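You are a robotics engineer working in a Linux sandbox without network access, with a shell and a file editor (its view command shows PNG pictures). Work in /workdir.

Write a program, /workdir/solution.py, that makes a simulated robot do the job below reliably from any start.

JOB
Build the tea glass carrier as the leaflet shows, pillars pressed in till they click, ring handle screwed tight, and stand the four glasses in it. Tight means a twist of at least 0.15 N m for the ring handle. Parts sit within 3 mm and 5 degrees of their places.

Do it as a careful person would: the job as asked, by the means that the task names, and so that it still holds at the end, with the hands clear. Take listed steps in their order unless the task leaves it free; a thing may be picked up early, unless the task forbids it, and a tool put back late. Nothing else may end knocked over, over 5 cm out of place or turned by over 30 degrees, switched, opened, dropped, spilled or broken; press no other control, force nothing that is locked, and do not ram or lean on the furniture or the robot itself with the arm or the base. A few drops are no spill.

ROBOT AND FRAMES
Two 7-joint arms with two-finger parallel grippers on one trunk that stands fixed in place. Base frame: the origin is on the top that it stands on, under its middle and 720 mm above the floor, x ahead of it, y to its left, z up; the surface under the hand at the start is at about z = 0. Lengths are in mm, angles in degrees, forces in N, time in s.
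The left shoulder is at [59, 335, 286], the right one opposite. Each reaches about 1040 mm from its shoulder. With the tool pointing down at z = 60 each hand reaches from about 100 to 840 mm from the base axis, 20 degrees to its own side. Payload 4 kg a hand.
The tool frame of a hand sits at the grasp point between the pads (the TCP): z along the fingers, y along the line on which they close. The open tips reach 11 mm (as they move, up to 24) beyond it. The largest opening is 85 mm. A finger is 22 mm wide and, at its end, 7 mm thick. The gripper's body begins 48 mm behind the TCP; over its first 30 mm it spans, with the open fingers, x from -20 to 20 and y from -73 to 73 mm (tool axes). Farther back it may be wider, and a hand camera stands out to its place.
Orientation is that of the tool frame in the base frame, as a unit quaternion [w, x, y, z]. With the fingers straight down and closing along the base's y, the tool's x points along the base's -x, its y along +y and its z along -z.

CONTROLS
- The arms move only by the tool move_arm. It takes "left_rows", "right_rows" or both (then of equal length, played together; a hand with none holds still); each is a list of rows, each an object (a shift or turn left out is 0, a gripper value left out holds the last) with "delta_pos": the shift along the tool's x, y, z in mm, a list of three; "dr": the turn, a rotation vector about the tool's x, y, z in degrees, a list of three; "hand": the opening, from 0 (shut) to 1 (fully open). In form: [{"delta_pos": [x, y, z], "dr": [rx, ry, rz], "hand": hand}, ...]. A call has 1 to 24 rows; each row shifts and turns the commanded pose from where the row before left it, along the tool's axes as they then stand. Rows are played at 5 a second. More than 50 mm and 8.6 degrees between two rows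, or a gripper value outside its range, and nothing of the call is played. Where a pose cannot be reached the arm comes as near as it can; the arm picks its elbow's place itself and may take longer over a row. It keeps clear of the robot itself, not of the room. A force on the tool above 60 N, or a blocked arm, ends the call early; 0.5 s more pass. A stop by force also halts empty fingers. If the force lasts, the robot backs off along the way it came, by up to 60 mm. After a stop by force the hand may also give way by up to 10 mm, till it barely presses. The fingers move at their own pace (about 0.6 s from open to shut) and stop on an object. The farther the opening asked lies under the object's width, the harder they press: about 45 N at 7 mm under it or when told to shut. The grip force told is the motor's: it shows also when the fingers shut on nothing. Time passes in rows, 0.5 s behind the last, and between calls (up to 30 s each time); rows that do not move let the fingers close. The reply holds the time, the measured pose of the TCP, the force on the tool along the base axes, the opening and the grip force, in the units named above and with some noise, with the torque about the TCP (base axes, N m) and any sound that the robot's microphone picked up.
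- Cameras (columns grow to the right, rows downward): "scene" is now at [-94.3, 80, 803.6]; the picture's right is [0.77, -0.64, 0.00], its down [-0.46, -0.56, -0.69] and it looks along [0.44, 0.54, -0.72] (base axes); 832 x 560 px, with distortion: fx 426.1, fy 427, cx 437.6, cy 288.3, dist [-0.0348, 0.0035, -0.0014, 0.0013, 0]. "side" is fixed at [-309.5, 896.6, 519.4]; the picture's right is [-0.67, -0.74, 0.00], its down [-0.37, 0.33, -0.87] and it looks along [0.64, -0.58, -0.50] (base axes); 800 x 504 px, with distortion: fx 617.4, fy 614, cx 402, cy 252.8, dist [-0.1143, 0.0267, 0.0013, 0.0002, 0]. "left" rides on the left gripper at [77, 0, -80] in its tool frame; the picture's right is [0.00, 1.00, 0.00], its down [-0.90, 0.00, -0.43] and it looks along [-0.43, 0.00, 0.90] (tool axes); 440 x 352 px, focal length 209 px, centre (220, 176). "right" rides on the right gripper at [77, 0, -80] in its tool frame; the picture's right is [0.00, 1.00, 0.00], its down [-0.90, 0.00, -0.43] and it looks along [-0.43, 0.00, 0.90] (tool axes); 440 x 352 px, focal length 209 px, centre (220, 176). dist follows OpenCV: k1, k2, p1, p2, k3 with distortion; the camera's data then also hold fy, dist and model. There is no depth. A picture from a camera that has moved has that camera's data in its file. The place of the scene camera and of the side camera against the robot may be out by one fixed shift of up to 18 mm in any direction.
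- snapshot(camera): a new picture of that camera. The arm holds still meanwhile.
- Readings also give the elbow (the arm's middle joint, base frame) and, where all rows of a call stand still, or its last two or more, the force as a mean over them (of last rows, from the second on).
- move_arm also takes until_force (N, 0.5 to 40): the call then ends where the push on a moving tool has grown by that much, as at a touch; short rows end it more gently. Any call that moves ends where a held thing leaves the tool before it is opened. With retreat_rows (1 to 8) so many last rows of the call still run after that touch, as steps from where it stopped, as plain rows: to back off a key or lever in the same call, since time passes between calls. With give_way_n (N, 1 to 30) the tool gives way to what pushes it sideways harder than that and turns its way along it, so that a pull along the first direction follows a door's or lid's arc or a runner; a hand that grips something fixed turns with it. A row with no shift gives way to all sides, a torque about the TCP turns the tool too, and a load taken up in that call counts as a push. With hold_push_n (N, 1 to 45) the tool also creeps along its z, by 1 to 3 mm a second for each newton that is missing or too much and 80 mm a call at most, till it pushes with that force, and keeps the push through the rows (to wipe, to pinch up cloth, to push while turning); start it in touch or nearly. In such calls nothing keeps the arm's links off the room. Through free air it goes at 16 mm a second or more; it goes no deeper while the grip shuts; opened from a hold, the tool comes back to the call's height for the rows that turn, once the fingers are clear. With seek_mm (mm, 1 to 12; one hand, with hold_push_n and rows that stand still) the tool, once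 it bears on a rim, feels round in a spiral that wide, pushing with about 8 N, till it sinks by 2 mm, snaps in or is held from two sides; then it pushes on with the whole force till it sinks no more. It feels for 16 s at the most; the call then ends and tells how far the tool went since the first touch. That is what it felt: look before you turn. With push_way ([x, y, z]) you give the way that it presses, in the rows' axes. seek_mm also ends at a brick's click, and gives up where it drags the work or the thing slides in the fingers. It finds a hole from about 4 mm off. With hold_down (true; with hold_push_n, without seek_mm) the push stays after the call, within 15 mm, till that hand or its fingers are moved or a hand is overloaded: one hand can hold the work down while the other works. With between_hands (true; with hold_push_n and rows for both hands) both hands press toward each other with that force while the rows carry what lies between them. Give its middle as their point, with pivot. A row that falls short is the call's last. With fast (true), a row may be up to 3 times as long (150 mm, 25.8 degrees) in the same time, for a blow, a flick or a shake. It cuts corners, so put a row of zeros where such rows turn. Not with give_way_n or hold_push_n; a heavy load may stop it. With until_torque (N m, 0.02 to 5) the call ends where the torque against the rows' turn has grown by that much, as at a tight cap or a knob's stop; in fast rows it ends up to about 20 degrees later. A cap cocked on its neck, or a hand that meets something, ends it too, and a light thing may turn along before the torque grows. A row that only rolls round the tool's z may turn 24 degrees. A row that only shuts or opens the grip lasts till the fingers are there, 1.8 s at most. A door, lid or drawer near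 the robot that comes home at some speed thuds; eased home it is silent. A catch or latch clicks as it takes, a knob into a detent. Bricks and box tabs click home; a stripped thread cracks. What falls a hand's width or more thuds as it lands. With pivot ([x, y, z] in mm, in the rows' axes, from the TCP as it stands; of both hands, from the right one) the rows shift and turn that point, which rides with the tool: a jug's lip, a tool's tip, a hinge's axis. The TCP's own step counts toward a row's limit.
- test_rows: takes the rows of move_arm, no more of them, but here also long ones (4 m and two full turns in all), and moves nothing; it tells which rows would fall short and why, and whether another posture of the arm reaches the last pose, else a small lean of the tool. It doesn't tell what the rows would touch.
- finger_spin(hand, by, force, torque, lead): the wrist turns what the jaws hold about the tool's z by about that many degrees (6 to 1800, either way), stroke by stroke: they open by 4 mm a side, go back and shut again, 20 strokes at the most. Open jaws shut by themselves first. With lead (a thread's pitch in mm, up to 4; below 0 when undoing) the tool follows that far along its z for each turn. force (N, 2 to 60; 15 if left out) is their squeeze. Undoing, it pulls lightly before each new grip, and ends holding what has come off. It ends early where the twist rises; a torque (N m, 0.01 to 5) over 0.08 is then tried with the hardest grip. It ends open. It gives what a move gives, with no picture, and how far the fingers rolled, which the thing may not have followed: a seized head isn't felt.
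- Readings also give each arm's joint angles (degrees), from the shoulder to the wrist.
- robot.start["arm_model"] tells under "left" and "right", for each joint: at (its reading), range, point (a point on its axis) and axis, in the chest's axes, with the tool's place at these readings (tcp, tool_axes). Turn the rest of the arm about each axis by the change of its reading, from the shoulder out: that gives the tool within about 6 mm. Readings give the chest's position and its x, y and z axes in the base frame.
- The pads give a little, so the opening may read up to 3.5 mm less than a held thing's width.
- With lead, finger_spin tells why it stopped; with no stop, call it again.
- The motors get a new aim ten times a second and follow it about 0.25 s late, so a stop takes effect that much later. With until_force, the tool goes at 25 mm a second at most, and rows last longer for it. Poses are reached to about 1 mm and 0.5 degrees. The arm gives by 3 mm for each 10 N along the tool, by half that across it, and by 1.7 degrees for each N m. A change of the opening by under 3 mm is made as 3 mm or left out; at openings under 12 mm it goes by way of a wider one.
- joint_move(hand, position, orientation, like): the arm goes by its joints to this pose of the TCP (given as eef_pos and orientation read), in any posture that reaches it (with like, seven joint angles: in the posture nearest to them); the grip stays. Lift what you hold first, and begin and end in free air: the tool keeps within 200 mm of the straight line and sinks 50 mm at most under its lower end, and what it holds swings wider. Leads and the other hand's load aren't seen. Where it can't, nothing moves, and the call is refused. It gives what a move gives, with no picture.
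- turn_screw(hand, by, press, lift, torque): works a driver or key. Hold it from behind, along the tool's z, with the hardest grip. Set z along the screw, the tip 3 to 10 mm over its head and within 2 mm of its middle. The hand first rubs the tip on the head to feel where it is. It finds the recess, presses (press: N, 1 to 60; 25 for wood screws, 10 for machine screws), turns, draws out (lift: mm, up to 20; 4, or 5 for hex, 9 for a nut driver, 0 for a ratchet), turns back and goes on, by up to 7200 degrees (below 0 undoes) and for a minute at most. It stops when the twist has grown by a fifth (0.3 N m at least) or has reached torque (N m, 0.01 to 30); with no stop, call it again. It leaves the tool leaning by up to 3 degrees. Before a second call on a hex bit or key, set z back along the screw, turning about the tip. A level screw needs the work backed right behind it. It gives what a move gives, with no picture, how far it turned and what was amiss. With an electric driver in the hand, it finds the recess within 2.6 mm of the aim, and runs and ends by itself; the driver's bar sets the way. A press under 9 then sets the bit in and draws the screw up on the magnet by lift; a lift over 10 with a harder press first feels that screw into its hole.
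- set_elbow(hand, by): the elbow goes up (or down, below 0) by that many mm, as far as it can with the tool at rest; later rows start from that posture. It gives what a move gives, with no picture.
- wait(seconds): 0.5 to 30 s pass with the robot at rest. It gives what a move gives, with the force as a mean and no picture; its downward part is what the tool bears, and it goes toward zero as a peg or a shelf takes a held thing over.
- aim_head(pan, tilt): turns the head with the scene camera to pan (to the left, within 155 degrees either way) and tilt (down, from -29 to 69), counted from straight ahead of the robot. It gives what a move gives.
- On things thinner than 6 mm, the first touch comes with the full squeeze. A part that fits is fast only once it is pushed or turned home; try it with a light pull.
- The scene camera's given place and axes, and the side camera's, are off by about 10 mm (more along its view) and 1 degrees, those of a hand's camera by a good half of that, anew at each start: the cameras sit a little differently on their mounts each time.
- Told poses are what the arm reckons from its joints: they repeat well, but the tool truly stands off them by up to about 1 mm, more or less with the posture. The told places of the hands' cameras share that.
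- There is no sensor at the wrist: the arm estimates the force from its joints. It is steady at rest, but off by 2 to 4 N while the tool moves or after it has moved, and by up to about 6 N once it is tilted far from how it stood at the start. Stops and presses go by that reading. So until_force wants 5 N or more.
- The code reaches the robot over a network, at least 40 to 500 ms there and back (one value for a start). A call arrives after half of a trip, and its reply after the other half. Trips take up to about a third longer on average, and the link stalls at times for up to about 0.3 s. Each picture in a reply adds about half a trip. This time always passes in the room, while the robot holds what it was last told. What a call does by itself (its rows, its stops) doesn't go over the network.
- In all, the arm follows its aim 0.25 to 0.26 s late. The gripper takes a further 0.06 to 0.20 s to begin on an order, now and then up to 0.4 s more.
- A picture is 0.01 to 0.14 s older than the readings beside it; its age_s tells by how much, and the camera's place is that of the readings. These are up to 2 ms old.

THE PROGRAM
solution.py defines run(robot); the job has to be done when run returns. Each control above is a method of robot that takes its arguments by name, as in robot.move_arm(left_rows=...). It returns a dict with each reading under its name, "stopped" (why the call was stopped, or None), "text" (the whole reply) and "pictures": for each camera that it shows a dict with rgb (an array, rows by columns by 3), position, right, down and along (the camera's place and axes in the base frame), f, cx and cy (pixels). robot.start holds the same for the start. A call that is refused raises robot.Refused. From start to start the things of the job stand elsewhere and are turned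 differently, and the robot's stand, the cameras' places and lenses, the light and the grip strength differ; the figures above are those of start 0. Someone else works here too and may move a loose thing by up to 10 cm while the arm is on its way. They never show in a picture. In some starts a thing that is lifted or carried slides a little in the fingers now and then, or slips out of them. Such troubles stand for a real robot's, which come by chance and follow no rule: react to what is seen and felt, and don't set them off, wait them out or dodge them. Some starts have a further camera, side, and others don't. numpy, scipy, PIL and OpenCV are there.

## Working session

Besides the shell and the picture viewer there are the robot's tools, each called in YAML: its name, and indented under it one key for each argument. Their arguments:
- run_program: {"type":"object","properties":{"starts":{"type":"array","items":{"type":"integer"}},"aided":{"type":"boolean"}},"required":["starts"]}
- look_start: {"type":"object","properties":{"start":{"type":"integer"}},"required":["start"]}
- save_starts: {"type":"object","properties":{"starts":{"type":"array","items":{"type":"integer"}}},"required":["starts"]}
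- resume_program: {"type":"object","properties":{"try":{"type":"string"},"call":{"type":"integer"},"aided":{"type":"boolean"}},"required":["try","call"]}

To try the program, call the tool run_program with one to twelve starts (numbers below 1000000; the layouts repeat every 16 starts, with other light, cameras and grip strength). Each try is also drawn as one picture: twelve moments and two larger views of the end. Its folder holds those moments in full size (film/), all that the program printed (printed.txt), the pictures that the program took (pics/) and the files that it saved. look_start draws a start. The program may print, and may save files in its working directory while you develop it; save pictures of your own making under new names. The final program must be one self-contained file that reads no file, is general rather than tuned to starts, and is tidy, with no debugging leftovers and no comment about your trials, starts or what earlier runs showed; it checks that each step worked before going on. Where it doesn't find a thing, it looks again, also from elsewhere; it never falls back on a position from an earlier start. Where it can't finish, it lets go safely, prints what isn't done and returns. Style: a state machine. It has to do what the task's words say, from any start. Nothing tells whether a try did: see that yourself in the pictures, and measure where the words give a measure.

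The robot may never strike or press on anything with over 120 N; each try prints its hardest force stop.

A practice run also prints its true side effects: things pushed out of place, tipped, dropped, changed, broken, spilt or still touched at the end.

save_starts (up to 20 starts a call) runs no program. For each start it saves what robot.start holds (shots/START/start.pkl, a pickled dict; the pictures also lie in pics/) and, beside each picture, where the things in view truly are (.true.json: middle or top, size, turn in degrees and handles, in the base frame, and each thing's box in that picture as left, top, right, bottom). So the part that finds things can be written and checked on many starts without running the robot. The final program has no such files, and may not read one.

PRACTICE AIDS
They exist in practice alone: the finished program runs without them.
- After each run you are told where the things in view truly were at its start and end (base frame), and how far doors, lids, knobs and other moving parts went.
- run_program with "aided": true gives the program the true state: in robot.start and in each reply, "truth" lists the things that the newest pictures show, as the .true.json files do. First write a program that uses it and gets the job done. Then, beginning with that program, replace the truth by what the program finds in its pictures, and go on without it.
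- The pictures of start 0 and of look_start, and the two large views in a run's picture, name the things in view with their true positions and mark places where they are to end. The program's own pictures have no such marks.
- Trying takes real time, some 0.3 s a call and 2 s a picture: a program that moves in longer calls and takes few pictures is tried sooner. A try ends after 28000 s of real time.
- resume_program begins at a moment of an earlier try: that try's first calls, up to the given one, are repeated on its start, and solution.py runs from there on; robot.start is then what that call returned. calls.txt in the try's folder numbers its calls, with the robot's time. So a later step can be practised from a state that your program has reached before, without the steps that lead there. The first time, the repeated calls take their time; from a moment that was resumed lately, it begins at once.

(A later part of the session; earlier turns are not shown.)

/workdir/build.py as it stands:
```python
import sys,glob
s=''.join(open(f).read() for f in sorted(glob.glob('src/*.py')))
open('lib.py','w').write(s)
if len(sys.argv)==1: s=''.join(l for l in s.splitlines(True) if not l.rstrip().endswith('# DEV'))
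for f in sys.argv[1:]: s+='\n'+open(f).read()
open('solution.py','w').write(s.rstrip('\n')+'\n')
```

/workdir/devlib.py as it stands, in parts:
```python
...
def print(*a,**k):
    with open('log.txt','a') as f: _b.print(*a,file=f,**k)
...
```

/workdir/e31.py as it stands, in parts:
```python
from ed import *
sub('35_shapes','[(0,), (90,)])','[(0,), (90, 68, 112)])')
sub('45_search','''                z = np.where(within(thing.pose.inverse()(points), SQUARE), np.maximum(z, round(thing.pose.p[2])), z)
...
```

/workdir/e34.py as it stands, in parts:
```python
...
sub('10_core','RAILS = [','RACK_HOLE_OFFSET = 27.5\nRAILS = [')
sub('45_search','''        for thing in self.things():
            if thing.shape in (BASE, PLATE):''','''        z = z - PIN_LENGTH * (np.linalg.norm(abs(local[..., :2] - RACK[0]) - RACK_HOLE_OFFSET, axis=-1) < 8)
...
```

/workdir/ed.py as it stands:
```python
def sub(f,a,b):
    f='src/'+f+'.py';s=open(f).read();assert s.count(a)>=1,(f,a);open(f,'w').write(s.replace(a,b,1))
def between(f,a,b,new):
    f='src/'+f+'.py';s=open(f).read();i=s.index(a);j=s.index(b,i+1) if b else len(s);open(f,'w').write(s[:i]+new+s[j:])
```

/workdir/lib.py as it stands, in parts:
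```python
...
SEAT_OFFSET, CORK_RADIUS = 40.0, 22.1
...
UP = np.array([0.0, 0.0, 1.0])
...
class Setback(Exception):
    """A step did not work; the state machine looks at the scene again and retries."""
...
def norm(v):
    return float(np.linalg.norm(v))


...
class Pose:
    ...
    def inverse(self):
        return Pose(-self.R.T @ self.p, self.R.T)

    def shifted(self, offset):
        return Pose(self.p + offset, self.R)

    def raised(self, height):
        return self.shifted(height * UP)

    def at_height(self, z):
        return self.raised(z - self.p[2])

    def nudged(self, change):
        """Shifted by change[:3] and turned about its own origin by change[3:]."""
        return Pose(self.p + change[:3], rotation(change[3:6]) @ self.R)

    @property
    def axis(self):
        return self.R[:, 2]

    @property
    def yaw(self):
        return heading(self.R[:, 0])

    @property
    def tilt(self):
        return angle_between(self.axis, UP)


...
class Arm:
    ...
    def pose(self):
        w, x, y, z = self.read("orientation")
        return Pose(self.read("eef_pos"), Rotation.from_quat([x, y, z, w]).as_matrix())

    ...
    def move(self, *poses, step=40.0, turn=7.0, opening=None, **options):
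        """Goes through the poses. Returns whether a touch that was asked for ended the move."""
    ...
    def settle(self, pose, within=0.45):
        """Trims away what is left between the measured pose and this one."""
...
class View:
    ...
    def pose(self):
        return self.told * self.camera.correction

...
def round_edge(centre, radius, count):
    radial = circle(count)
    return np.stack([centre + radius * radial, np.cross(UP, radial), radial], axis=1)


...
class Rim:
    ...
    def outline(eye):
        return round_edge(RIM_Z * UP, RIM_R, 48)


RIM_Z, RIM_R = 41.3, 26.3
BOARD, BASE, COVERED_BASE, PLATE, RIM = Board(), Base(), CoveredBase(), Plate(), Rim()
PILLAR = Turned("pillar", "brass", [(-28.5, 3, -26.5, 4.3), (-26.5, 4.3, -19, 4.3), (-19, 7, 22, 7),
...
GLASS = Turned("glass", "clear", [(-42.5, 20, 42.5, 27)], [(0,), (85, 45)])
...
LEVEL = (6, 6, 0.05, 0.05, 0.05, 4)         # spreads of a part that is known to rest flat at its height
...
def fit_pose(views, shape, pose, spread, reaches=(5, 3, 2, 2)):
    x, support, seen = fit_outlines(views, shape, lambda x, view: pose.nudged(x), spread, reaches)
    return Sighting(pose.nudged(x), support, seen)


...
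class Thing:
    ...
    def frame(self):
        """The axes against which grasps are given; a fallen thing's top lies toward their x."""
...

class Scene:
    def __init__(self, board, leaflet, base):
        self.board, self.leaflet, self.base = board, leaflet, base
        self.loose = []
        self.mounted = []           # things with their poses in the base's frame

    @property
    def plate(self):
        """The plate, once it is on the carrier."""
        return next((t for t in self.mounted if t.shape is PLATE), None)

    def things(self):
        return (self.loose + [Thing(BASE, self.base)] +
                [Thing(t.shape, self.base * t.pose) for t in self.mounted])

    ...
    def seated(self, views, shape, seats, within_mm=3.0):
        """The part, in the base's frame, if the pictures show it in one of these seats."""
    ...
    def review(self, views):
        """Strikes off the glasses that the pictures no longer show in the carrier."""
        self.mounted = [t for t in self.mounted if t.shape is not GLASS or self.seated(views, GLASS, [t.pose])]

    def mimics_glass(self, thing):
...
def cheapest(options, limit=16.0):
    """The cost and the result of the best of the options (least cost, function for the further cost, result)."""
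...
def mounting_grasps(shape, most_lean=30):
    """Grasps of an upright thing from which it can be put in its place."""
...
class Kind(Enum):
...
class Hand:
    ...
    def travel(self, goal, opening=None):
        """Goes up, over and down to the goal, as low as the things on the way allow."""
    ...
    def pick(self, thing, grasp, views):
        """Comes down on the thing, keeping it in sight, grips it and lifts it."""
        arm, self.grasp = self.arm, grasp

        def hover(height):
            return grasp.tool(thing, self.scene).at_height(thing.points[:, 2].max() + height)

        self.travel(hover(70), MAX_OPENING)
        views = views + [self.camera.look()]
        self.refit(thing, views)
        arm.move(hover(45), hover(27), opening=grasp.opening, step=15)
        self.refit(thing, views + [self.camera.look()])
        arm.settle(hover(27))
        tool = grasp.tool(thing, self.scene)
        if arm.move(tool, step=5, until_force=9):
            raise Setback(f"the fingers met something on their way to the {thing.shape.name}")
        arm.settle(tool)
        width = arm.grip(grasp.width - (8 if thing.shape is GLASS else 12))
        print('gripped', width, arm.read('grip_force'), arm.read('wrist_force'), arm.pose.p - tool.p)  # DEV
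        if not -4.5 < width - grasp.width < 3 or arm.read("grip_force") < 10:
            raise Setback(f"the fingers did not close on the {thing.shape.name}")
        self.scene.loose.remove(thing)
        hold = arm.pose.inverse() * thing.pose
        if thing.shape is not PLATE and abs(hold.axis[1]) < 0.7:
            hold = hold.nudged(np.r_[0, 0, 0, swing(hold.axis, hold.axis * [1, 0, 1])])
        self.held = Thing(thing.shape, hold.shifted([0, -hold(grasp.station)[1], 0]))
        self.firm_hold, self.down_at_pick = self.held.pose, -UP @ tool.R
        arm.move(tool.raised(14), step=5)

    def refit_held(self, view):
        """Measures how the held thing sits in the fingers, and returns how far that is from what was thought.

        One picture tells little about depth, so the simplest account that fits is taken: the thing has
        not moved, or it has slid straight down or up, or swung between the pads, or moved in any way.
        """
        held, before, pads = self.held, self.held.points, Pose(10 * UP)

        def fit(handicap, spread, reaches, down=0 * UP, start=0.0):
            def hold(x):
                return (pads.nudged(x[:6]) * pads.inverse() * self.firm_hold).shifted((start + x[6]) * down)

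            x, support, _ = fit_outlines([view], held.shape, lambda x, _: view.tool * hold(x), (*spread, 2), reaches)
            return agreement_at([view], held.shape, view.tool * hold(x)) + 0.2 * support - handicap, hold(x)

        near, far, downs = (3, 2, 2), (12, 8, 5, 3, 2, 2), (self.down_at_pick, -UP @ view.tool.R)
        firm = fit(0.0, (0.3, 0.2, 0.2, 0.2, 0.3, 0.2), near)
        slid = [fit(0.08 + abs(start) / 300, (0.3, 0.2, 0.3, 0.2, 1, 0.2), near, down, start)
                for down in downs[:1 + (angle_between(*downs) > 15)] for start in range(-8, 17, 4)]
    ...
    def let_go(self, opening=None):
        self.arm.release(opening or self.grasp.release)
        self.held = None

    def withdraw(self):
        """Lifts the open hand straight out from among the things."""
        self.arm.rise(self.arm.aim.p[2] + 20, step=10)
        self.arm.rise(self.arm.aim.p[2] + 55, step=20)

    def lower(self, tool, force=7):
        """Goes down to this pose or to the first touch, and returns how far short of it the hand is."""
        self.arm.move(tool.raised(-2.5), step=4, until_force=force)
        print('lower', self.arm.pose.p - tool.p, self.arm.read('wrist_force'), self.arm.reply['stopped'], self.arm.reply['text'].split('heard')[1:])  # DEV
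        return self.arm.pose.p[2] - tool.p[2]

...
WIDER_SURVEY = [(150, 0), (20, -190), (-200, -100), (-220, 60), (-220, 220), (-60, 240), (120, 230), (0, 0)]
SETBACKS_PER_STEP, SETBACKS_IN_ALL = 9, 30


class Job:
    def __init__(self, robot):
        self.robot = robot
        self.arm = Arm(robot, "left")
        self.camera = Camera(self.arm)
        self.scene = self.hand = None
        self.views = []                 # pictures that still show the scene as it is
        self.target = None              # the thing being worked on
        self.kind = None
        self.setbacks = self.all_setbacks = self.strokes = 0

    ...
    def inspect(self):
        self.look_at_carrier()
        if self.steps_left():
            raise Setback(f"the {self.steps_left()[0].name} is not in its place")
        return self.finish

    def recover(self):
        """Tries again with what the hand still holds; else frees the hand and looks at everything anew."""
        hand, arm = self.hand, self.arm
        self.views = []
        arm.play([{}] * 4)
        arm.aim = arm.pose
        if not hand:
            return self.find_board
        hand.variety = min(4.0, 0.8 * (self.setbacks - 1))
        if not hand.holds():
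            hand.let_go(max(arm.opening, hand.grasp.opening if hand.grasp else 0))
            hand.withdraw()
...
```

```bash
cd /workdir; python3 - <<'E'
from ed import *
sub('35_shapes','return round_edge(RIM_Z * UP, RIM_R, 48)','return round_edge((GLASS.half - 1) * UP, GLASS.radius - 0.8, 48)')
sub('35_shapes','RIM_Z, RIM_R = 41.3, 26.3\n','')
sub('45_search','''        """Strikes off the glasses that the pictures no longer show in the carrier."""
        self.mounted = [t for t in self.mounted if t.shape is not GLASS or self.seated(views, GLASS, [t.pose])]
''','''        """Strikes off the glasses that the pictures no longer show in the carrier, and measures the others."""
        self.mounted = [t for t in self.mounted if t.shape is not GLASS or self.seated(views, GLASS, [t.pose])]
        for glass in self.glasses:
            rim = fit_pose(views, RIM, self.base * glass.pose, LEVEL, (6, 4, 3, 3))
            if rim.support > 0.35:
                glass.pose = self.base.inverse() * rim.pose
            print('off seat', glass.pose.p, off_seat(glass), 'sup %.2f' % rim.support)  # DEV
''')
sub('45_search','''    def things(self):
''','''    @property
    def glasses(self):
        """The glasses that stand in the carrier."""
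        return [t for t in self.mounted if t.shape is GLASS]

    def things(self):
''')
sub('45_search','''class Scene:
''','''def off_seat(glass):
    """How far a glass in the carrier stands off the middle of its seat, in the base's frame."""
    return (glass.pose.p - SEAT_OFFSET * np.sign(glass.pose.p)) * [1, 1, 0]


class Scene:
''')
sub('60_hand','''        arm.settle(hover(27))
        tool = grasp.tool(thing, self.scene)
''','''        arm.settle(hover(27))
        self.take(thing)
        self.scene.loose.remove(thing)
        arm.move(arm.aim.raised(14), step=5)

    def take(self, thing):
        """From just above the thing, goes down round it and shuts the fingers on it."""
        arm, grasp = self.arm, self.grasp
        tool = grasp.tool(thing, self.scene)
''')
sub('60_hand','''        self.scene.loose.remove(thing)
        hold = arm''','''        hold = arm''')
sub('60_hand','''-UP @ tool.R
        arm.move(tool.raised(14), step=5)
''','''-UP @ tool.R

    def nudge(self, thing, shift):
        """Lifts a standing thing a little and sets it down again this far aside."""
        arm, space = self.arm, self.space()
        _, self.grasp = cheapest((abs(grasp.lean) / 15, partial(pick_cost, space, thing, grasp), grasp)
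                                 for grasp in mounting_grasps(thing.shape))
        if not self.grasp:
            raise Setback(f"the hand finds no way to the {thing.shape.name}")
        above = self.grasp.tool(thing, self.scene).raised(35)
        self.travel(above.raised(30), self.grasp.opening)
        arm.move(above, step=15)
        arm.settle(above)
        self.take(thing)
        goal = arm.pose.shifted(shift)
        arm.move(goal.raised(4), step=2)
        arm.settle(goal.raised(4), 0.3)
        self.lower(goal)
        self.let_go()
        self.withdraw()
''')
sub('70_job','''is not in its place")
        return self.finish
''','''is not in its place")
        self.target = max(self.scene.glasses, key=lambda glass: norm(off_seat(glass)))
        return self.centre if norm(off_seat(self.target)) > WELL_CENTRED and self.nudges < 8 else self.finish

    def centre(self):
        """Sets a glass, within the play that its hole leaves it, on the middle of its seat."""
        scene, glass, error = self.scene, self.target, off_seat(self.target)
        scene.mounted.remove(glass)
        self.views, self.nudges = [], self.nudges + 1
        self.target, self.kind = Thing(GLASS, scene.base * glass.pose), Kind.MOUNT
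        self.hand.nudge(self.target, -scene.base.R @ error)
        self.target = Thing(GLASS, glass.pose.shifted(-error))
        return self.check
''')
sub('70_job','self.setbacks = self.all_setbacks = self.strokes = 0','self.setbacks = self.all_setbacks = self.strokes = self.nudges = 0')
sub('70_job','SETBACKS_PER_STEP, SETBACKS_IN_ALL = 9, 30\n','SETBACKS_PER_STEP, SETBACKS_IN_ALL = 9, 30\nTOLERANCE, WELL_CENTRED = 3.0, 1.5\n')
sub('70_job','''+ ".")
        else:
''','''+ ".")
        elif any(norm(off_seat(glass)) > TOLERANCE for glass in self.scene.glasses):
            print("Not done: the carrier is built and filled, but a glass stands off the middle of its seat.")
        else:
''')
E
python3 build.py devlib.py; cat t_resume.py mkresume.py; grep -n "== inspect" -a runs/028_start222/log.txt; grep -n -E " 102[0-9]\.[0-9]" runs/028_start222/calls.txt | head; ls runs/028_start222 | grep -v view
```

```text
_S={'t': 662.2, 'corr': ([-4.483403448191081, -0.9065104499192546, 7.867963857417491], [[0.9999526024650478, -0.009643759618571428, -0.0013381792844797027], [0.009646391222290131, 0.9999515235867946, 0.0019742372792245794], [0.0013190753445969097, -0.001987052306147783, 0.9999971558276393]]), 'gain': [0.9189165830612183, 0.9553660154342651, 0.9497155547142029], 'board': ([342.3788247254736, 224.4384173090743, 8.995010112024586], [[0.999997455631067, -0.002255543737132063, -3.540963376717833e-05], [0.002255541105790133, 0.9999974535128521, -7.417635342438907e-05], [3.5576851606407395e-05, 7.409629680787858e-05, 0.9999999966220132]]), 'leaflet': 223.0, 'base': ([433.8339463949123, 222.78315642055642, 29.20786484821138], [[0.9998951821663664, -0.014440789665974648, -0.001043203869162781], [0.014441132015649923, 0.9998956697657333, 0.0003213873019047691], [0.001038453945024923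, -0.0003364186595785065, 0.9999994042177619]]), 'loose': [('glass', ([123.3252691053996, 425.544504475885, 22.403540448977648], [[-0.1227704277884849, -0.3233237710051673, -0.938290552634753], [0.035174437300187246, -0.9462663298403916, 0.32146973725532907], [-0.9918115652790341, 0.006463134950879456, 0.1275462538272258]]))], 'mounted': [('pillar', ([0.0, -63.99999999999997, 19.500000000000007], [[0.9659258262890685, -0.25881904510252085, 6.602344918311806e-20], [0.25881904510252074, 0.9659258262890684, 8.297271536869874e-20], [8.435825493938681e-20, 6.310387201759172e-20, 1.0]])), ('pillar', ([-63.99999999999994, 0.0, 19.500000000000007], [[0.9999999999999998, -1.2326241999787959e-17, -1.5883383551442585e-17], [-1.2326241999787959e-17, 0.9999999999999998, 2.6745452058080213e-17], [-1.5883383551442585e-17, 2.6745452058080213e-17, 1.0000000000000002]])), ('pillar', ([64.0, -2.842170943040401e-14, 19.499999999999996], [[0.8660254037844387, -0.5, -1.3248620183804996e-17], [0.4999999999999997, 0.8660254037844382, 2.949137400307517e-17], [3.2424253166045676e-18, 3.218008979055257e-17, 1.0]])), ('pillar', ([0.0, 64.0, 19.5], [[-1.210258930293977e-16, 0.9999999999999998, -6.063271243283084e-17], [-0.9999999999999997, -2.4673432812245546e-16, -7.022008816990216e-18], [7.02200883556829e-18, -6.063271243283084e-17, 0.9999999999999999]])), ('plate', ([0.0, 0.0, 48.0], [[1.0, -6.379963381436263e-17, -5.71073672383497e-17], [-6.379963381436263e-17, 0.9999999999999996, -7.130265876122768e-18], [-5.71073672383497e-17, -7.130265876122768e-18, 0.9999999999999999]])), ('sleeve', ([0.0, 0.0, 72.99999999999997], [[0.9659258262890683, -0.2588190451025211, -2.5292165966138064e-16], [0.25881904510251985, 0.9659258262890664, -3.097583808900962e-17], [-2.5221819654504094e-16, 3.5506181125030024e-17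, 0.9999999999999996]])), ('ring handle', ([-5.684341886080802e-14, -2.842170943040401e-14, 127.99999999999974], [[-0.7321806580948061, -0.6811104784921874, 0.0], [0.6811104784921874, -0.7321806580948061, 0.0], [0.0, 0.0, 1.0]])), ('glass', ([39.99999999999966, 39.99999999999869, 42.49999999999953], [[0.8660254037844406, 0.49999999999999695, -3.65860889466041e-15], [-0.4999999999999899, 0.8660254037844117, -4.13826746672885e-16], [-2.96149463740707e-15, -2.187608975758375e-15, 0.9999999999999928]])), ('glass', ([40.0, -39.99999999999889, 42.4999999999995], [[0.5000000000000046, 0.8660254037844364, -4.337763734506267e-15], [-0.8660254037844122, 0.49999999999997913, -5.058180587528445e-16], [-1.7308606479332706e-15, -4.009677001440372e-15, 0.9999999999999919]])), ('glass', ([-40.000000000000455, 39.999999999998664, 42.49999999999978], [[0.25881904510251535, -0.9659258262890702, -5.025309215525359e-15], [0.9659258262890293, 0.2588190451025162, -5.782369021568026e-16], [-1.85917629650148e-15, 4.704307110566672e-15, 0.9999999999999906]]))], 'model': {'left': {'at': [-3.39, 4.25, 30.32, 96.07, -2.2, 80.2, -146.07], 'range': [[-175.0, 175.0], [-126.0, 126.0], [-175.0, 175.0], [2.0, 145.0], [-175.0, 175.0], [-117.0, 117.0], [-175.0, 175.0]], 'point': [[60.0, 330.0, -128.3], [59.7, 335.4, 0.0], [74.9, 342.7, 209.8], [93.9, 338.3, 419.4], [267.8, 447.8, 383.9], [354.4, 506.1, 366.0], [354.7, 506.0, 198.6]], 'axis': [[0.0, 0.0, -1.0], [-0.0591, 0.9983, 0.0], [0.0739, 0.0044, 0.9973], [-0.5535, 0.832, 0.0374], [0.8171, 0.5512, -0.169], [-0.5593, 0.829, -0.0005], [0.0013, 0.0003, -1.0]], 'slides': [False, False, False, False, False, False, False], 'tcp': [354.9, 506.0, 56.5], 'tool_axes': [[-1.0, -0.0014, -0.0013], [-0.0014, 1.0, 0.0003], [0.0013, 0.0003, -1.0]]}, 'right': {'at': [48.81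, 23.13, 0.42, 73.57, -0.2, 83.32, 131.6], 'range': [[-175.0, 175.0], [-126.0, 126.0], [-175.0, 175.0], [2.0, 145.0], [-175.0, 175.0], [-117.0, 117.0], [-175.0, 175.0]], 'point': [[60.0, -330.0, -128.3], [64.0, -333.5, 0.0], [123.3, -275.6, 193.5], [172.9, -209.2, 387.0], [305.6, -50.1, 362.7], [375.3, 28.7, 350.3], [375.1, 28.8, 182.9]], 'axis': [[0.0, 0.0, 1.0], [-0.7525, 0.6586, 0.0], [-0.2587, -0.2956, -0.9196], [-0.748, 0.6637, -0.0029], [-0.6594, -0.7427, 0.1165], [-0.7477, 0.664, 0.0005], [0.0005, -0.0002, 1.0]], 'slides': [False, False, False, False, False, False, False], 'tcp': [375.0, 28.8, 40.8], 'tool_axes': [[-1.0, 0.0002, 0.0005], [0.0002, 1.0, 0.0002], [-0.0005, 0.0002, -1.0]]}}}
def run(robot):
    robot.start.setdefault('arm_model',_S['model'])
    job=Job(robot);SH={s.name:s for s in STEPS}
    job.camera.correction=Pose(*_S['corr']);job.camera.gain=np.array(_S['gain'],np.float32);job.camera.slack=3
    sc=job.scene=Scene(Pose(*_S['board']),_S['leaflet'],Pose(*_S['base']))
    sc.loose=[Thing(SH[n],Pose(*p)) for n,p in _S['loose']];sc.mounted=[Thing(SH[n],Pose(*p)) for n,p in _S['mounted']]
    job.hand=Hand(job.arm,job.camera,sc)
    job.run(job.choose)
import sys,subprocess
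run,n=sys.argv[1],int(sys.argv[2])
txt=open(f'runs/{run}/state{n:02d}.txt').read();t=eval(txt)['t']
call=[l.split()[0] for l in open(f'runs/{run}/calls.txt') if abs(float(l.split()[1])-t)<0.06][0]
open('t_resume.py','w').write('_S='+txt+'''
def run(robot):
    robot.start.setdefault('arm_model',_S['model'])
    job=Job(robot);SH={s.name:s for s in STEPS}
    job.camera.correction=Pose(*_S['corr']);job.camera.gain=np.array(_S['gain'],np.float32);job.camera.slack=3
    sc=job.scene=Scene(Pose(*_S['board']),_S['leaflet'],Pose(*_S['base']))
    sc.loose=[Thing(SH[n],Pose(*p)) for n,p in _S['loose']];sc.mounted=[Thing(SH[n],Pose(*p)) for n,p in _S['mounted']]
    job.hand=Hand(job.arm,job.camera,sc)
    job.make_room=job.choose;job.run()
''')
subprocess.run(['python3','build.py','devlib.py','t_resume.py']+sys.argv[3:]);print('call',call)
398:== inspect 1022.5
754:754 1021.1 s move_arm
755:755 1021.2 s test_rows
756:756 1022.5 s move_arm
757:757 1022.6 s snapshot
758:758 1024.2 s move_arm
759:759 1026.0 s move_arm
760:760 1026.1 s snapshot
761:761 1026.9 s test_rows
762:762 1028.8 s move_arm
763:763 1028.9 s snapshot
calls.txt
film
film.png
log.txt
pics
printed.txt
solution.py
state00.txt
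state01.txt
state02.txt
state03.txt
state03_1.txt
state04.txt
state05.txt
state06.txt
state07.txt
state08.txt
state09.txt
state10.txt
state11.txt
```

```bash
cd /workdir; cat > t_x.py <<'E'
WELL_CENTRED=0.6
E
python3 build.py devlib.py t_x.py; tail -3 solution.py
```

```text
_dump.__name__='choose';Job.choose=_dump

WELL_CENTRED=0.6
```

run_program:
  starts: [222,209,219,236,237,238]
  aided: true

```text
start 222: the program ran to its end; ended at 1084 s after 845 calls; force stops 0; side effects: none; picture: runs/029_start222/film.png
truly, at the start (base frame, mm): teal hole plate middle [249.0, 225.0, 22.0], turned -90.0 degrees; red sleeve middle [481.0, 23.0, 34.0], turned 160.0 degrees; tea glass middle [208.0, 344.0, 52.0], turned 3.0 degrees; tea glass middle [299.0, 380.0, 52.0], turned -90.0 degrees; tea glass middle [392.0, 359.0, 52.0], turned -61.0 degrees; tea glass middle [548.0, 378.0, 43.0], turned -100.0 degrees; brass pillar middle [217.0, 107.0, 41.0], turned -90.0 degrees; brass pillar middle [217.0, 52.0, 41.0], turned -90.0 degrees; brass pillar middle [272.0, 107.0, 41.0], turned -90.0 degrees; brass pillar middle [272.0, 52.0, 41.0], turned -90.0 degrees; ring handle middle [526.0, 59.0, 13.0], turned -76.0 degrees; mug middle [383.0, 575.0, 124.0], turned -128.0 degrees; mug middle [314.0, 582.0, 124.0], turned -114.0 degrees; tea cup middle [473.0, 581.0, 116.0], turned -97.0 degrees; serving tray middle [450.0, 650.0, 100.0], turned -90.0 degrees; mixture packet middle [483.0, 720.0, 108.0], turned 178.0 degrees
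truly, at the end (base frame, mm): teal hole plate middle [428.0, 224.0, 74.0], turned -90.0 degrees; red sleeve middle [428.0, 224.0, 102.0], turned 174.0 degrees; tea glass middle [470.0, 264.0, 72.0], turned 3.0 degrees; tea glass middle [390.0, 264.0, 72.0], turned -75.0 degrees; tea glass middle [389.0, 184.0, 72.0], turned -106.0 degrees; tea glass middle [469.0, 184.0, 72.0], turned -177.0 degrees; brass pillar middle [365.0, 224.0, 49.0], turned -91.0 degrees; brass pillar middle [429.0, 288.0, 49.0], turned -15.0 degrees; brass pillar middle [429.0, 160.0, 49.0], turned -60.0 degrees; brass pillar middle [493.0, 224.0, 49.0], turned -94.0 degrees; ring handle middle [429.0, 224.0, 157.0], turned -112.0 degrees; carrier base middle [429.0, 224.0, 73.0], turned -90.0 degrees; pale parts board middle [342.0, 225.0, 11.0], turned -90.0 degrees; glass carrier leaflet middle [665.0, 225.0, 133.0], turned -90.0 degrees; tea bag middle [382.0, -325.0, 4.0], turned 24.0 degrees; saucer middle [275.0, -270.0, 9.0], turned -90.0 degrees

start 209: the program ran to its end; ended at 1120 s after 849 calls; force stops 0; side effects: none; picture: runs/029_start209/film.png
truly, at the start (base frame, mm): teal hole plate middle [249.0, 225.0, 22.0], turned -90.0 degrees; red sleeve middle [538.0, 137.0, 25.0], turned -114.0 degrees; tea glass middle [185.0, 398.0, 52.0], turned -70.0 degrees; tea glass middle [299.0, 380.0, 52.0], turned -90.0 degrees; tea glass middle [384.0, 380.0, 52.0], turned -90.0 degrees; tea glass middle [469.0, 380.0, 52.0], turned -90.0 degrees; brass pillar middle [217.0, 107.0, 41.0], turned -90.0 degrees; brass pillar middle [217.0, 52.0, 41.0], turned -90.0 degrees; brass pillar middle [272.0, 107.0, 41.0], turned -90.0 degrees; brass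 pillar middle [272.0, 52.0, 41.0], turned -90.0 degrees; ring handle middle [514.0, 49.0, 13.0], turned -149.0 degrees; tea cup middle [473.0, 581.0, 116.0], turned -97.0 degrees; tea cup middle [547.0, 573.0, 116.0], turned -92.0 degrees; mug middle [383.0, 575.0, 124.0], turned -128.0 degrees; serving tray middle [450.0, 650.0, 100.0], turned -90.0 degrees; peanut packet middle [550.0, 710.0, 128.0], turned -91.0 degrees
truly, at the end (base frame, mm): teal hole plate middle [429.0, 224.0, 74.0], turned -89.0 degrees; red sleeve middle [429.0, 224.0, 102.0], turned -112.0 degrees; tea glass middle [390.0, 184.0, 72.0], turned 140.0 degrees; tea glass middle [470.0, 184.0, 72.0], turned -119.0 degrees; tea glass middle [390.0, 263.0, 72.0], turned -104.0 degrees; tea glass middle [469.0, 264.0, 72.0], turned -160.0 degrees; brass pillar middle [430.0, 160.0, 49.0], turned -14.0 degrees; brass pillar middle [366.0, 223.0, 49.0], turned -23.0 degrees; brass pillar middle [494.0, 225.0, 49.0], turned -44.0 degrees; brass pillar middle [429.0, 288.0, 49.0], turned -14.0 degrees; ring handle middle [430.0, 224.0, 157.0], turned 56.0 degrees; carrier base middle [430.0, 224.0, 73.0], turned -89.0 degrees; pale parts board middle [343.0, 225.0, 11.0], turned -90.0 degrees; tea bag middle [382.0, -325.0, 4.0], turned 24.0 degrees; saucer middle [275.0, -270.0, 9.0], turned -90.0 degrees; milk jug middle [480.0, -200.0, 50.0], turned 60.0 degrees

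start 219: the program ran to its end; ended at 1359 s after 944 calls; force stops 0; side effects: none; picture: runs/029_start219/film.png
truly, at the start (base frame, mm): teal hole plate middle [199.0, 175.0, 22.0], turned -90.0 degrees; red sleeve middle [371.0, 57.0, 34.0], turned -5.0 degrees; tea glass middle [164.0, 330.0, 52.0], turned -90.0 degrees; tea glass middle [249.0, 330.0, 52.0], turned -90.0 degrees; tea glass middle [341.0, 356.0, 52.0], turned 85.0 degrees; tea glass middle [500.0, 345.0, 43.0], turned -17.0 degrees; brass pillar middle [167.0, 57.0, 41.0], turned -90.0 degrees; brass pillar middle [167.0, 2.0, 41.0], turned -90.0 degrees; brass pillar middle [222.0, 57.0, 41.0], turned -90.0 degrees; brass pillar middle [222.0, 2.0, 41.0], turned -90.0 degrees; ring handle middle [454.0, -10.0, 18.0], turned 34.0 degrees; tea cup middle [423.0, 531.0, 116.0], turned -97.0 degrees; mug middle [333.0, 525.0, 124.0], turned -128.0 degrees; tea cup middle [497.0, 523.0, 116.0], turned -92.0 degrees; mug middle [264.0, 532.0, 124.0], turned -114.0 degrees; serving tray middle [400.0, 600.0, 100.0], turned -90.0 degrees
truly, at the end (base frame, mm): teal hole plate middle [381.0, 171.0, 74.0], turned -89.0 degrees; red sleeve middle [381.0, 171.0, 102.0], turned 11.0 degrees; tea glass middle [341.0, 131.0, 72.0], turned 151.0 degrees; tea glass middle [421.0, 132.0, 72.0], turned -120.0 degrees; tea glass middle [420.0, 211.0, 72.0], turned 131.0 degrees; tea glass middle [341.0, 211.0, 72.0], turned 63.0 degrees; brass pillar middle [317.0, 171.0, 49.0], turned -89.0 degrees; brass pillar middle [380.0, 235.0, 49.0], turned -14.0 degrees; brass pillar middle [382.0, 107.0, 49.0], turned -44.0 degrees; brass pillar middle [445.0, 172.0, 49.0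], turned -89.0 degrees; ring handle middle [381.0, 171.0, 157.0], turned -154.0 degrees; carrier base middle [381.0, 171.0, 73.0], turned -89.0 degrees; pale parts board middle [294.0, 173.0, 11.0], turned -90.0 degrees; milk jug middle [430.0, -250.0, 50.0], turned 60.0 degrees; tea bag middle [332.0, -375.0, 4.0], turned 24.0 degrees; glass carrier leaflet middle [615.0, 175.0, 133.0], turned -90.0 degrees

start 236: the program ran to its end; ended at 1155 s after 784 calls; force stops 0; side effects: none; picture: runs/029_start236/film.png
truly, at the start (base frame, mm): teal hole plate middle [249.0, 225.0, 22.0], turned -90.0 degrees; red sleeve middle [494.0, 94.0, 34.0], turned -4.0 degrees; tea glass middle [211.0, 393.0, 52.0], turned 101.0 degrees; tea glass middle [312.0, 362.0, 52.0], turned -84.0 degrees; tea glass middle [396.0, 403.0, 52.0], turned 17.0 degrees; tea glass middle [497.0, 344.0, 52.0], turned -170.0 degrees; brass pillar middle [217.0, 107.0, 41.0], turned -90.0 degrees; brass pillar middle [217.0, 52.0, 41.0], turned -90.0 degrees; brass pillar middle [272.0, 107.0, 41.0], turned -90.0 degrees; brass pillar middle [272.0, 52.0, 41.0], turned -90.0 degrees; ring handle middle [397.0, 91.0, 18.0], turned 150.0 degrees; mug middle [383.0, 575.0, 124.0], turned -128.0 degrees; mug middle [314.0, 582.0, 124.0], turned -114.0 degrees; tea cup middle [472.0, 581.0, 116.0], turned -97.0 degrees; sugar bowl lid middle [550.0, -75.0, 76.0], turned -90.0 degrees; teaspoon middle [380.0, -110.0, 7.0], turned 93.0 degrees
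truly, at the end (base frame, mm): teal hole plate middle [429.0, 223.0, 74.0], turned -90.0 degrees; red sleeve middle [429.0, 223.0, 102.0], turned 10.0 degrees; tea glass middle [391.0, 263.0, 72.0], turned -154.0 degrees; tea glass middle [471.0, 263.0, 72.0], turned -84.0 degrees; tea glass middle [390.0, 184.0, 72.0], turned -13.0 degrees; tea glass middle [470.0, 183.0, 72.0], turned -135.0 degrees; brass pillar middle [430.0, 159.0, 49.0], turned -45.0 degrees; brass pillar middle [430.0, 287.0, 49.0], turned -75.0 degrees; brass pillar middle [366.0, 224.0, 49.0], turned -90.0 degrees; brass pillar middle [494.0, 223.0, 49.0], turned -45.0 degrees; ring handle middle [430.0, 223.0, 157.0], turned -112.0 degrees; carrier base middle [430.0, 223.0, 73.0], turned -90.0 degrees; pale parts board middle [343.0, 224.0, 11.0], turned -90.0 degrees; glass carrier leaflet middle [665.0, 225.0, 133.0], turned -90.0 degrees; tea bag middle [382.0, -325.0, 4.0], turned 24.0 degrees; saucer middle [275.0, -270.0, 9.0], turned -90.0 degrees

start 237: the program ran to its end; ended at 1347 s after 1097 calls; force stops 0; side effects: none; picture: runs/029_start237/film.png
truly, at the start (base frame, mm): teal hole plate middle [199.0, 175.0, 22.0], turned -90.0 degrees; red sleeve middle [456.0, -23.0, 34.0], turned -153.0 degrees; tea glass middle [164.0, 330.0, 52.0], turned -90.0 degrees; tea glass middle [249.0, 330.0, 52.0], turned -90.0 degrees; tea glass middle [334.0, 302.0, 52.0], turned -172.0 degrees; tea glass middle [433.0, 322.0, 52.0], turned 47.0 degrees; brass pillar middle [167.0, 57.0, 41.0], turned -90.0 degrees; brass pillar middle [167.0, 2.0, 41.0], turned -90.0 degrees; brass pillar middle [222.0, 57.0, 41.0], turned -90.0 degrees; brass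 pillar middle [222.0, 2.0, 41.0], turned -90.0 degrees; ring handle middle [400.0, -20.0, 18.0], turned -85.0 degrees; mug middle [333.0, 525.0, 124.0], turned -128.0 degrees; tea cup middle [423.0, 531.0, 116.0], turned -97.0 degrees; tea cup middle [497.0, 523.0, 116.0], turned -92.0 degrees; mug middle [264.0, 532.0, 124.0], turned -114.0 degrees; carrier base middle [379.0, 175.0, 73.0], turned -90.0 degrees
truly, at the end (base frame, mm): teal hole plate middle [384.0, 173.0, 74.0], turned -87.0 degrees; red sleeve middle [385.0, 174.0, 102.0], turned -134.0 degrees; tea glass middle [341.0, 211.0, 72.0], turned 48.0 degrees; tea glass middle [422.0, 215.0, 72.0], turned -42.0 degrees; tea glass middle [426.0, 135.0, 72.0], turned -168.0 degrees; tea glass middle [346.0, 131.0, 72.0], turned 1.0 degrees; brass pillar middle [320.0, 171.0, 49.0], turned -87.0 degrees; brass pillar middle [448.0, 176.0, 49.0], turned -11.0 degrees; brass pillar middle [387.0, 110.0, 49.0], turned -57.0 degrees; brass pillar middle [381.0, 237.0, 49.0], turned -4.0 degrees; ring handle middle [384.0, 174.0, 157.0], turned -159.0 degrees; carrier base middle [384.0, 174.0, 73.0], turned -87.0 degrees; glass carrier leaflet middle [615.0, 175.0, 133.0], turned -90.0 degrees; pale parts board middle [295.0, 173.0, 11.0], turned -90.0 degrees; milk jug middle [430.0, -250.0, 50.0], turned 60.0 degrees; tea bag middle [332.0, -375.0, 4.0], turned 24.0 degrees

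start 238: the program ran to its end; ended at 1459 s after 1161 calls; force stops 0; side effects: none; picture: runs/029_start238/film.png
truly, at the start (base frame, mm): teal hole plate middle [249.0, 225.0, 22.0], turned -90.0 degrees; red sleeve middle [481.0, 23.0, 34.0], turned 160.0 degrees; tea glass middle [208.0, 344.0, 52.0], turned 3.0 degrees; tea glass middle [299.0, 380.0, 52.0], turned -90.0 degrees; tea glass middle [392.0, 359.0, 52.0], turned -61.0 degrees; tea glass middle [548.0, 378.0, 43.0], turned -100.0 degrees; brass pillar middle [217.0, 107.0, 41.0], turned -90.0 degrees; brass pillar middle [217.0, 52.0, 41.0], turned -90.0 degrees; brass pillar middle [272.0, 107.0, 41.0], turned -90.0 degrees; brass pillar middle [272.0, 52.0, 41.0], turned -90.0 degrees; ring handle middle [526.0, 59.0, 13.0], turned -76.0 degrees; mug middle [383.0, 575.0, 124.0], turned -128.0 degrees; mug middle [314.0, 582.0, 124.0], turned -114.0 degrees; tea cup middle [473.0, 581.0, 116.0], turned -97.0 degrees; serving tray middle [450.0, 650.0, 100.0], turned -90.0 degrees; tea cup middle [547.0, 573.0, 116.0], turned -92.0 degrees
truly, at the end (base frame, mm): teal hole plate middle [434.0, 224.0, 74.0], turned -89.0 degrees; red sleeve middle [434.0, 224.0, 102.0], turned 163.0 degrees; tea glass middle [472.0, 264.0, 72.0], turned 9.0 degrees; tea glass middle [392.0, 264.0, 72.0], turned -74.0 degrees; tea glass middle [393.0, 184.0, 72.0], turned -90.0 degrees; tea glass middle [473.0, 184.0, 72.0], turned -175.0 degrees; brass pillar middle [433.0, 160.0, 49.0], turned -78.0 degrees; brass pillar middle [369.0, 224.0, 49.0], turned -15.0 degrees; brass pillar middle [497.0, 225.0, 49.0], turned -74.0 degrees; brass pillar middle [432.0, 288.0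, 49.0], turned -14.0 degrees; ring handle middle [433.0, 224.0, 157.0], turned -126.0 degrees; carrier base middle [433.0, 224.0, 73.0], turned -90.0 degrees; glass carrier leaflet middle [665.0, 225.0, 133.0], turned -90.0 degrees; pale parts board middle [344.0, 224.0, 11.0], turned -90.0 degrees; tea bag middle [382.0, -325.0, 4.0], turned 24.0 degrees; saucer middle [275.0, -270.0, 9.0], turned -90.0 degrees
```

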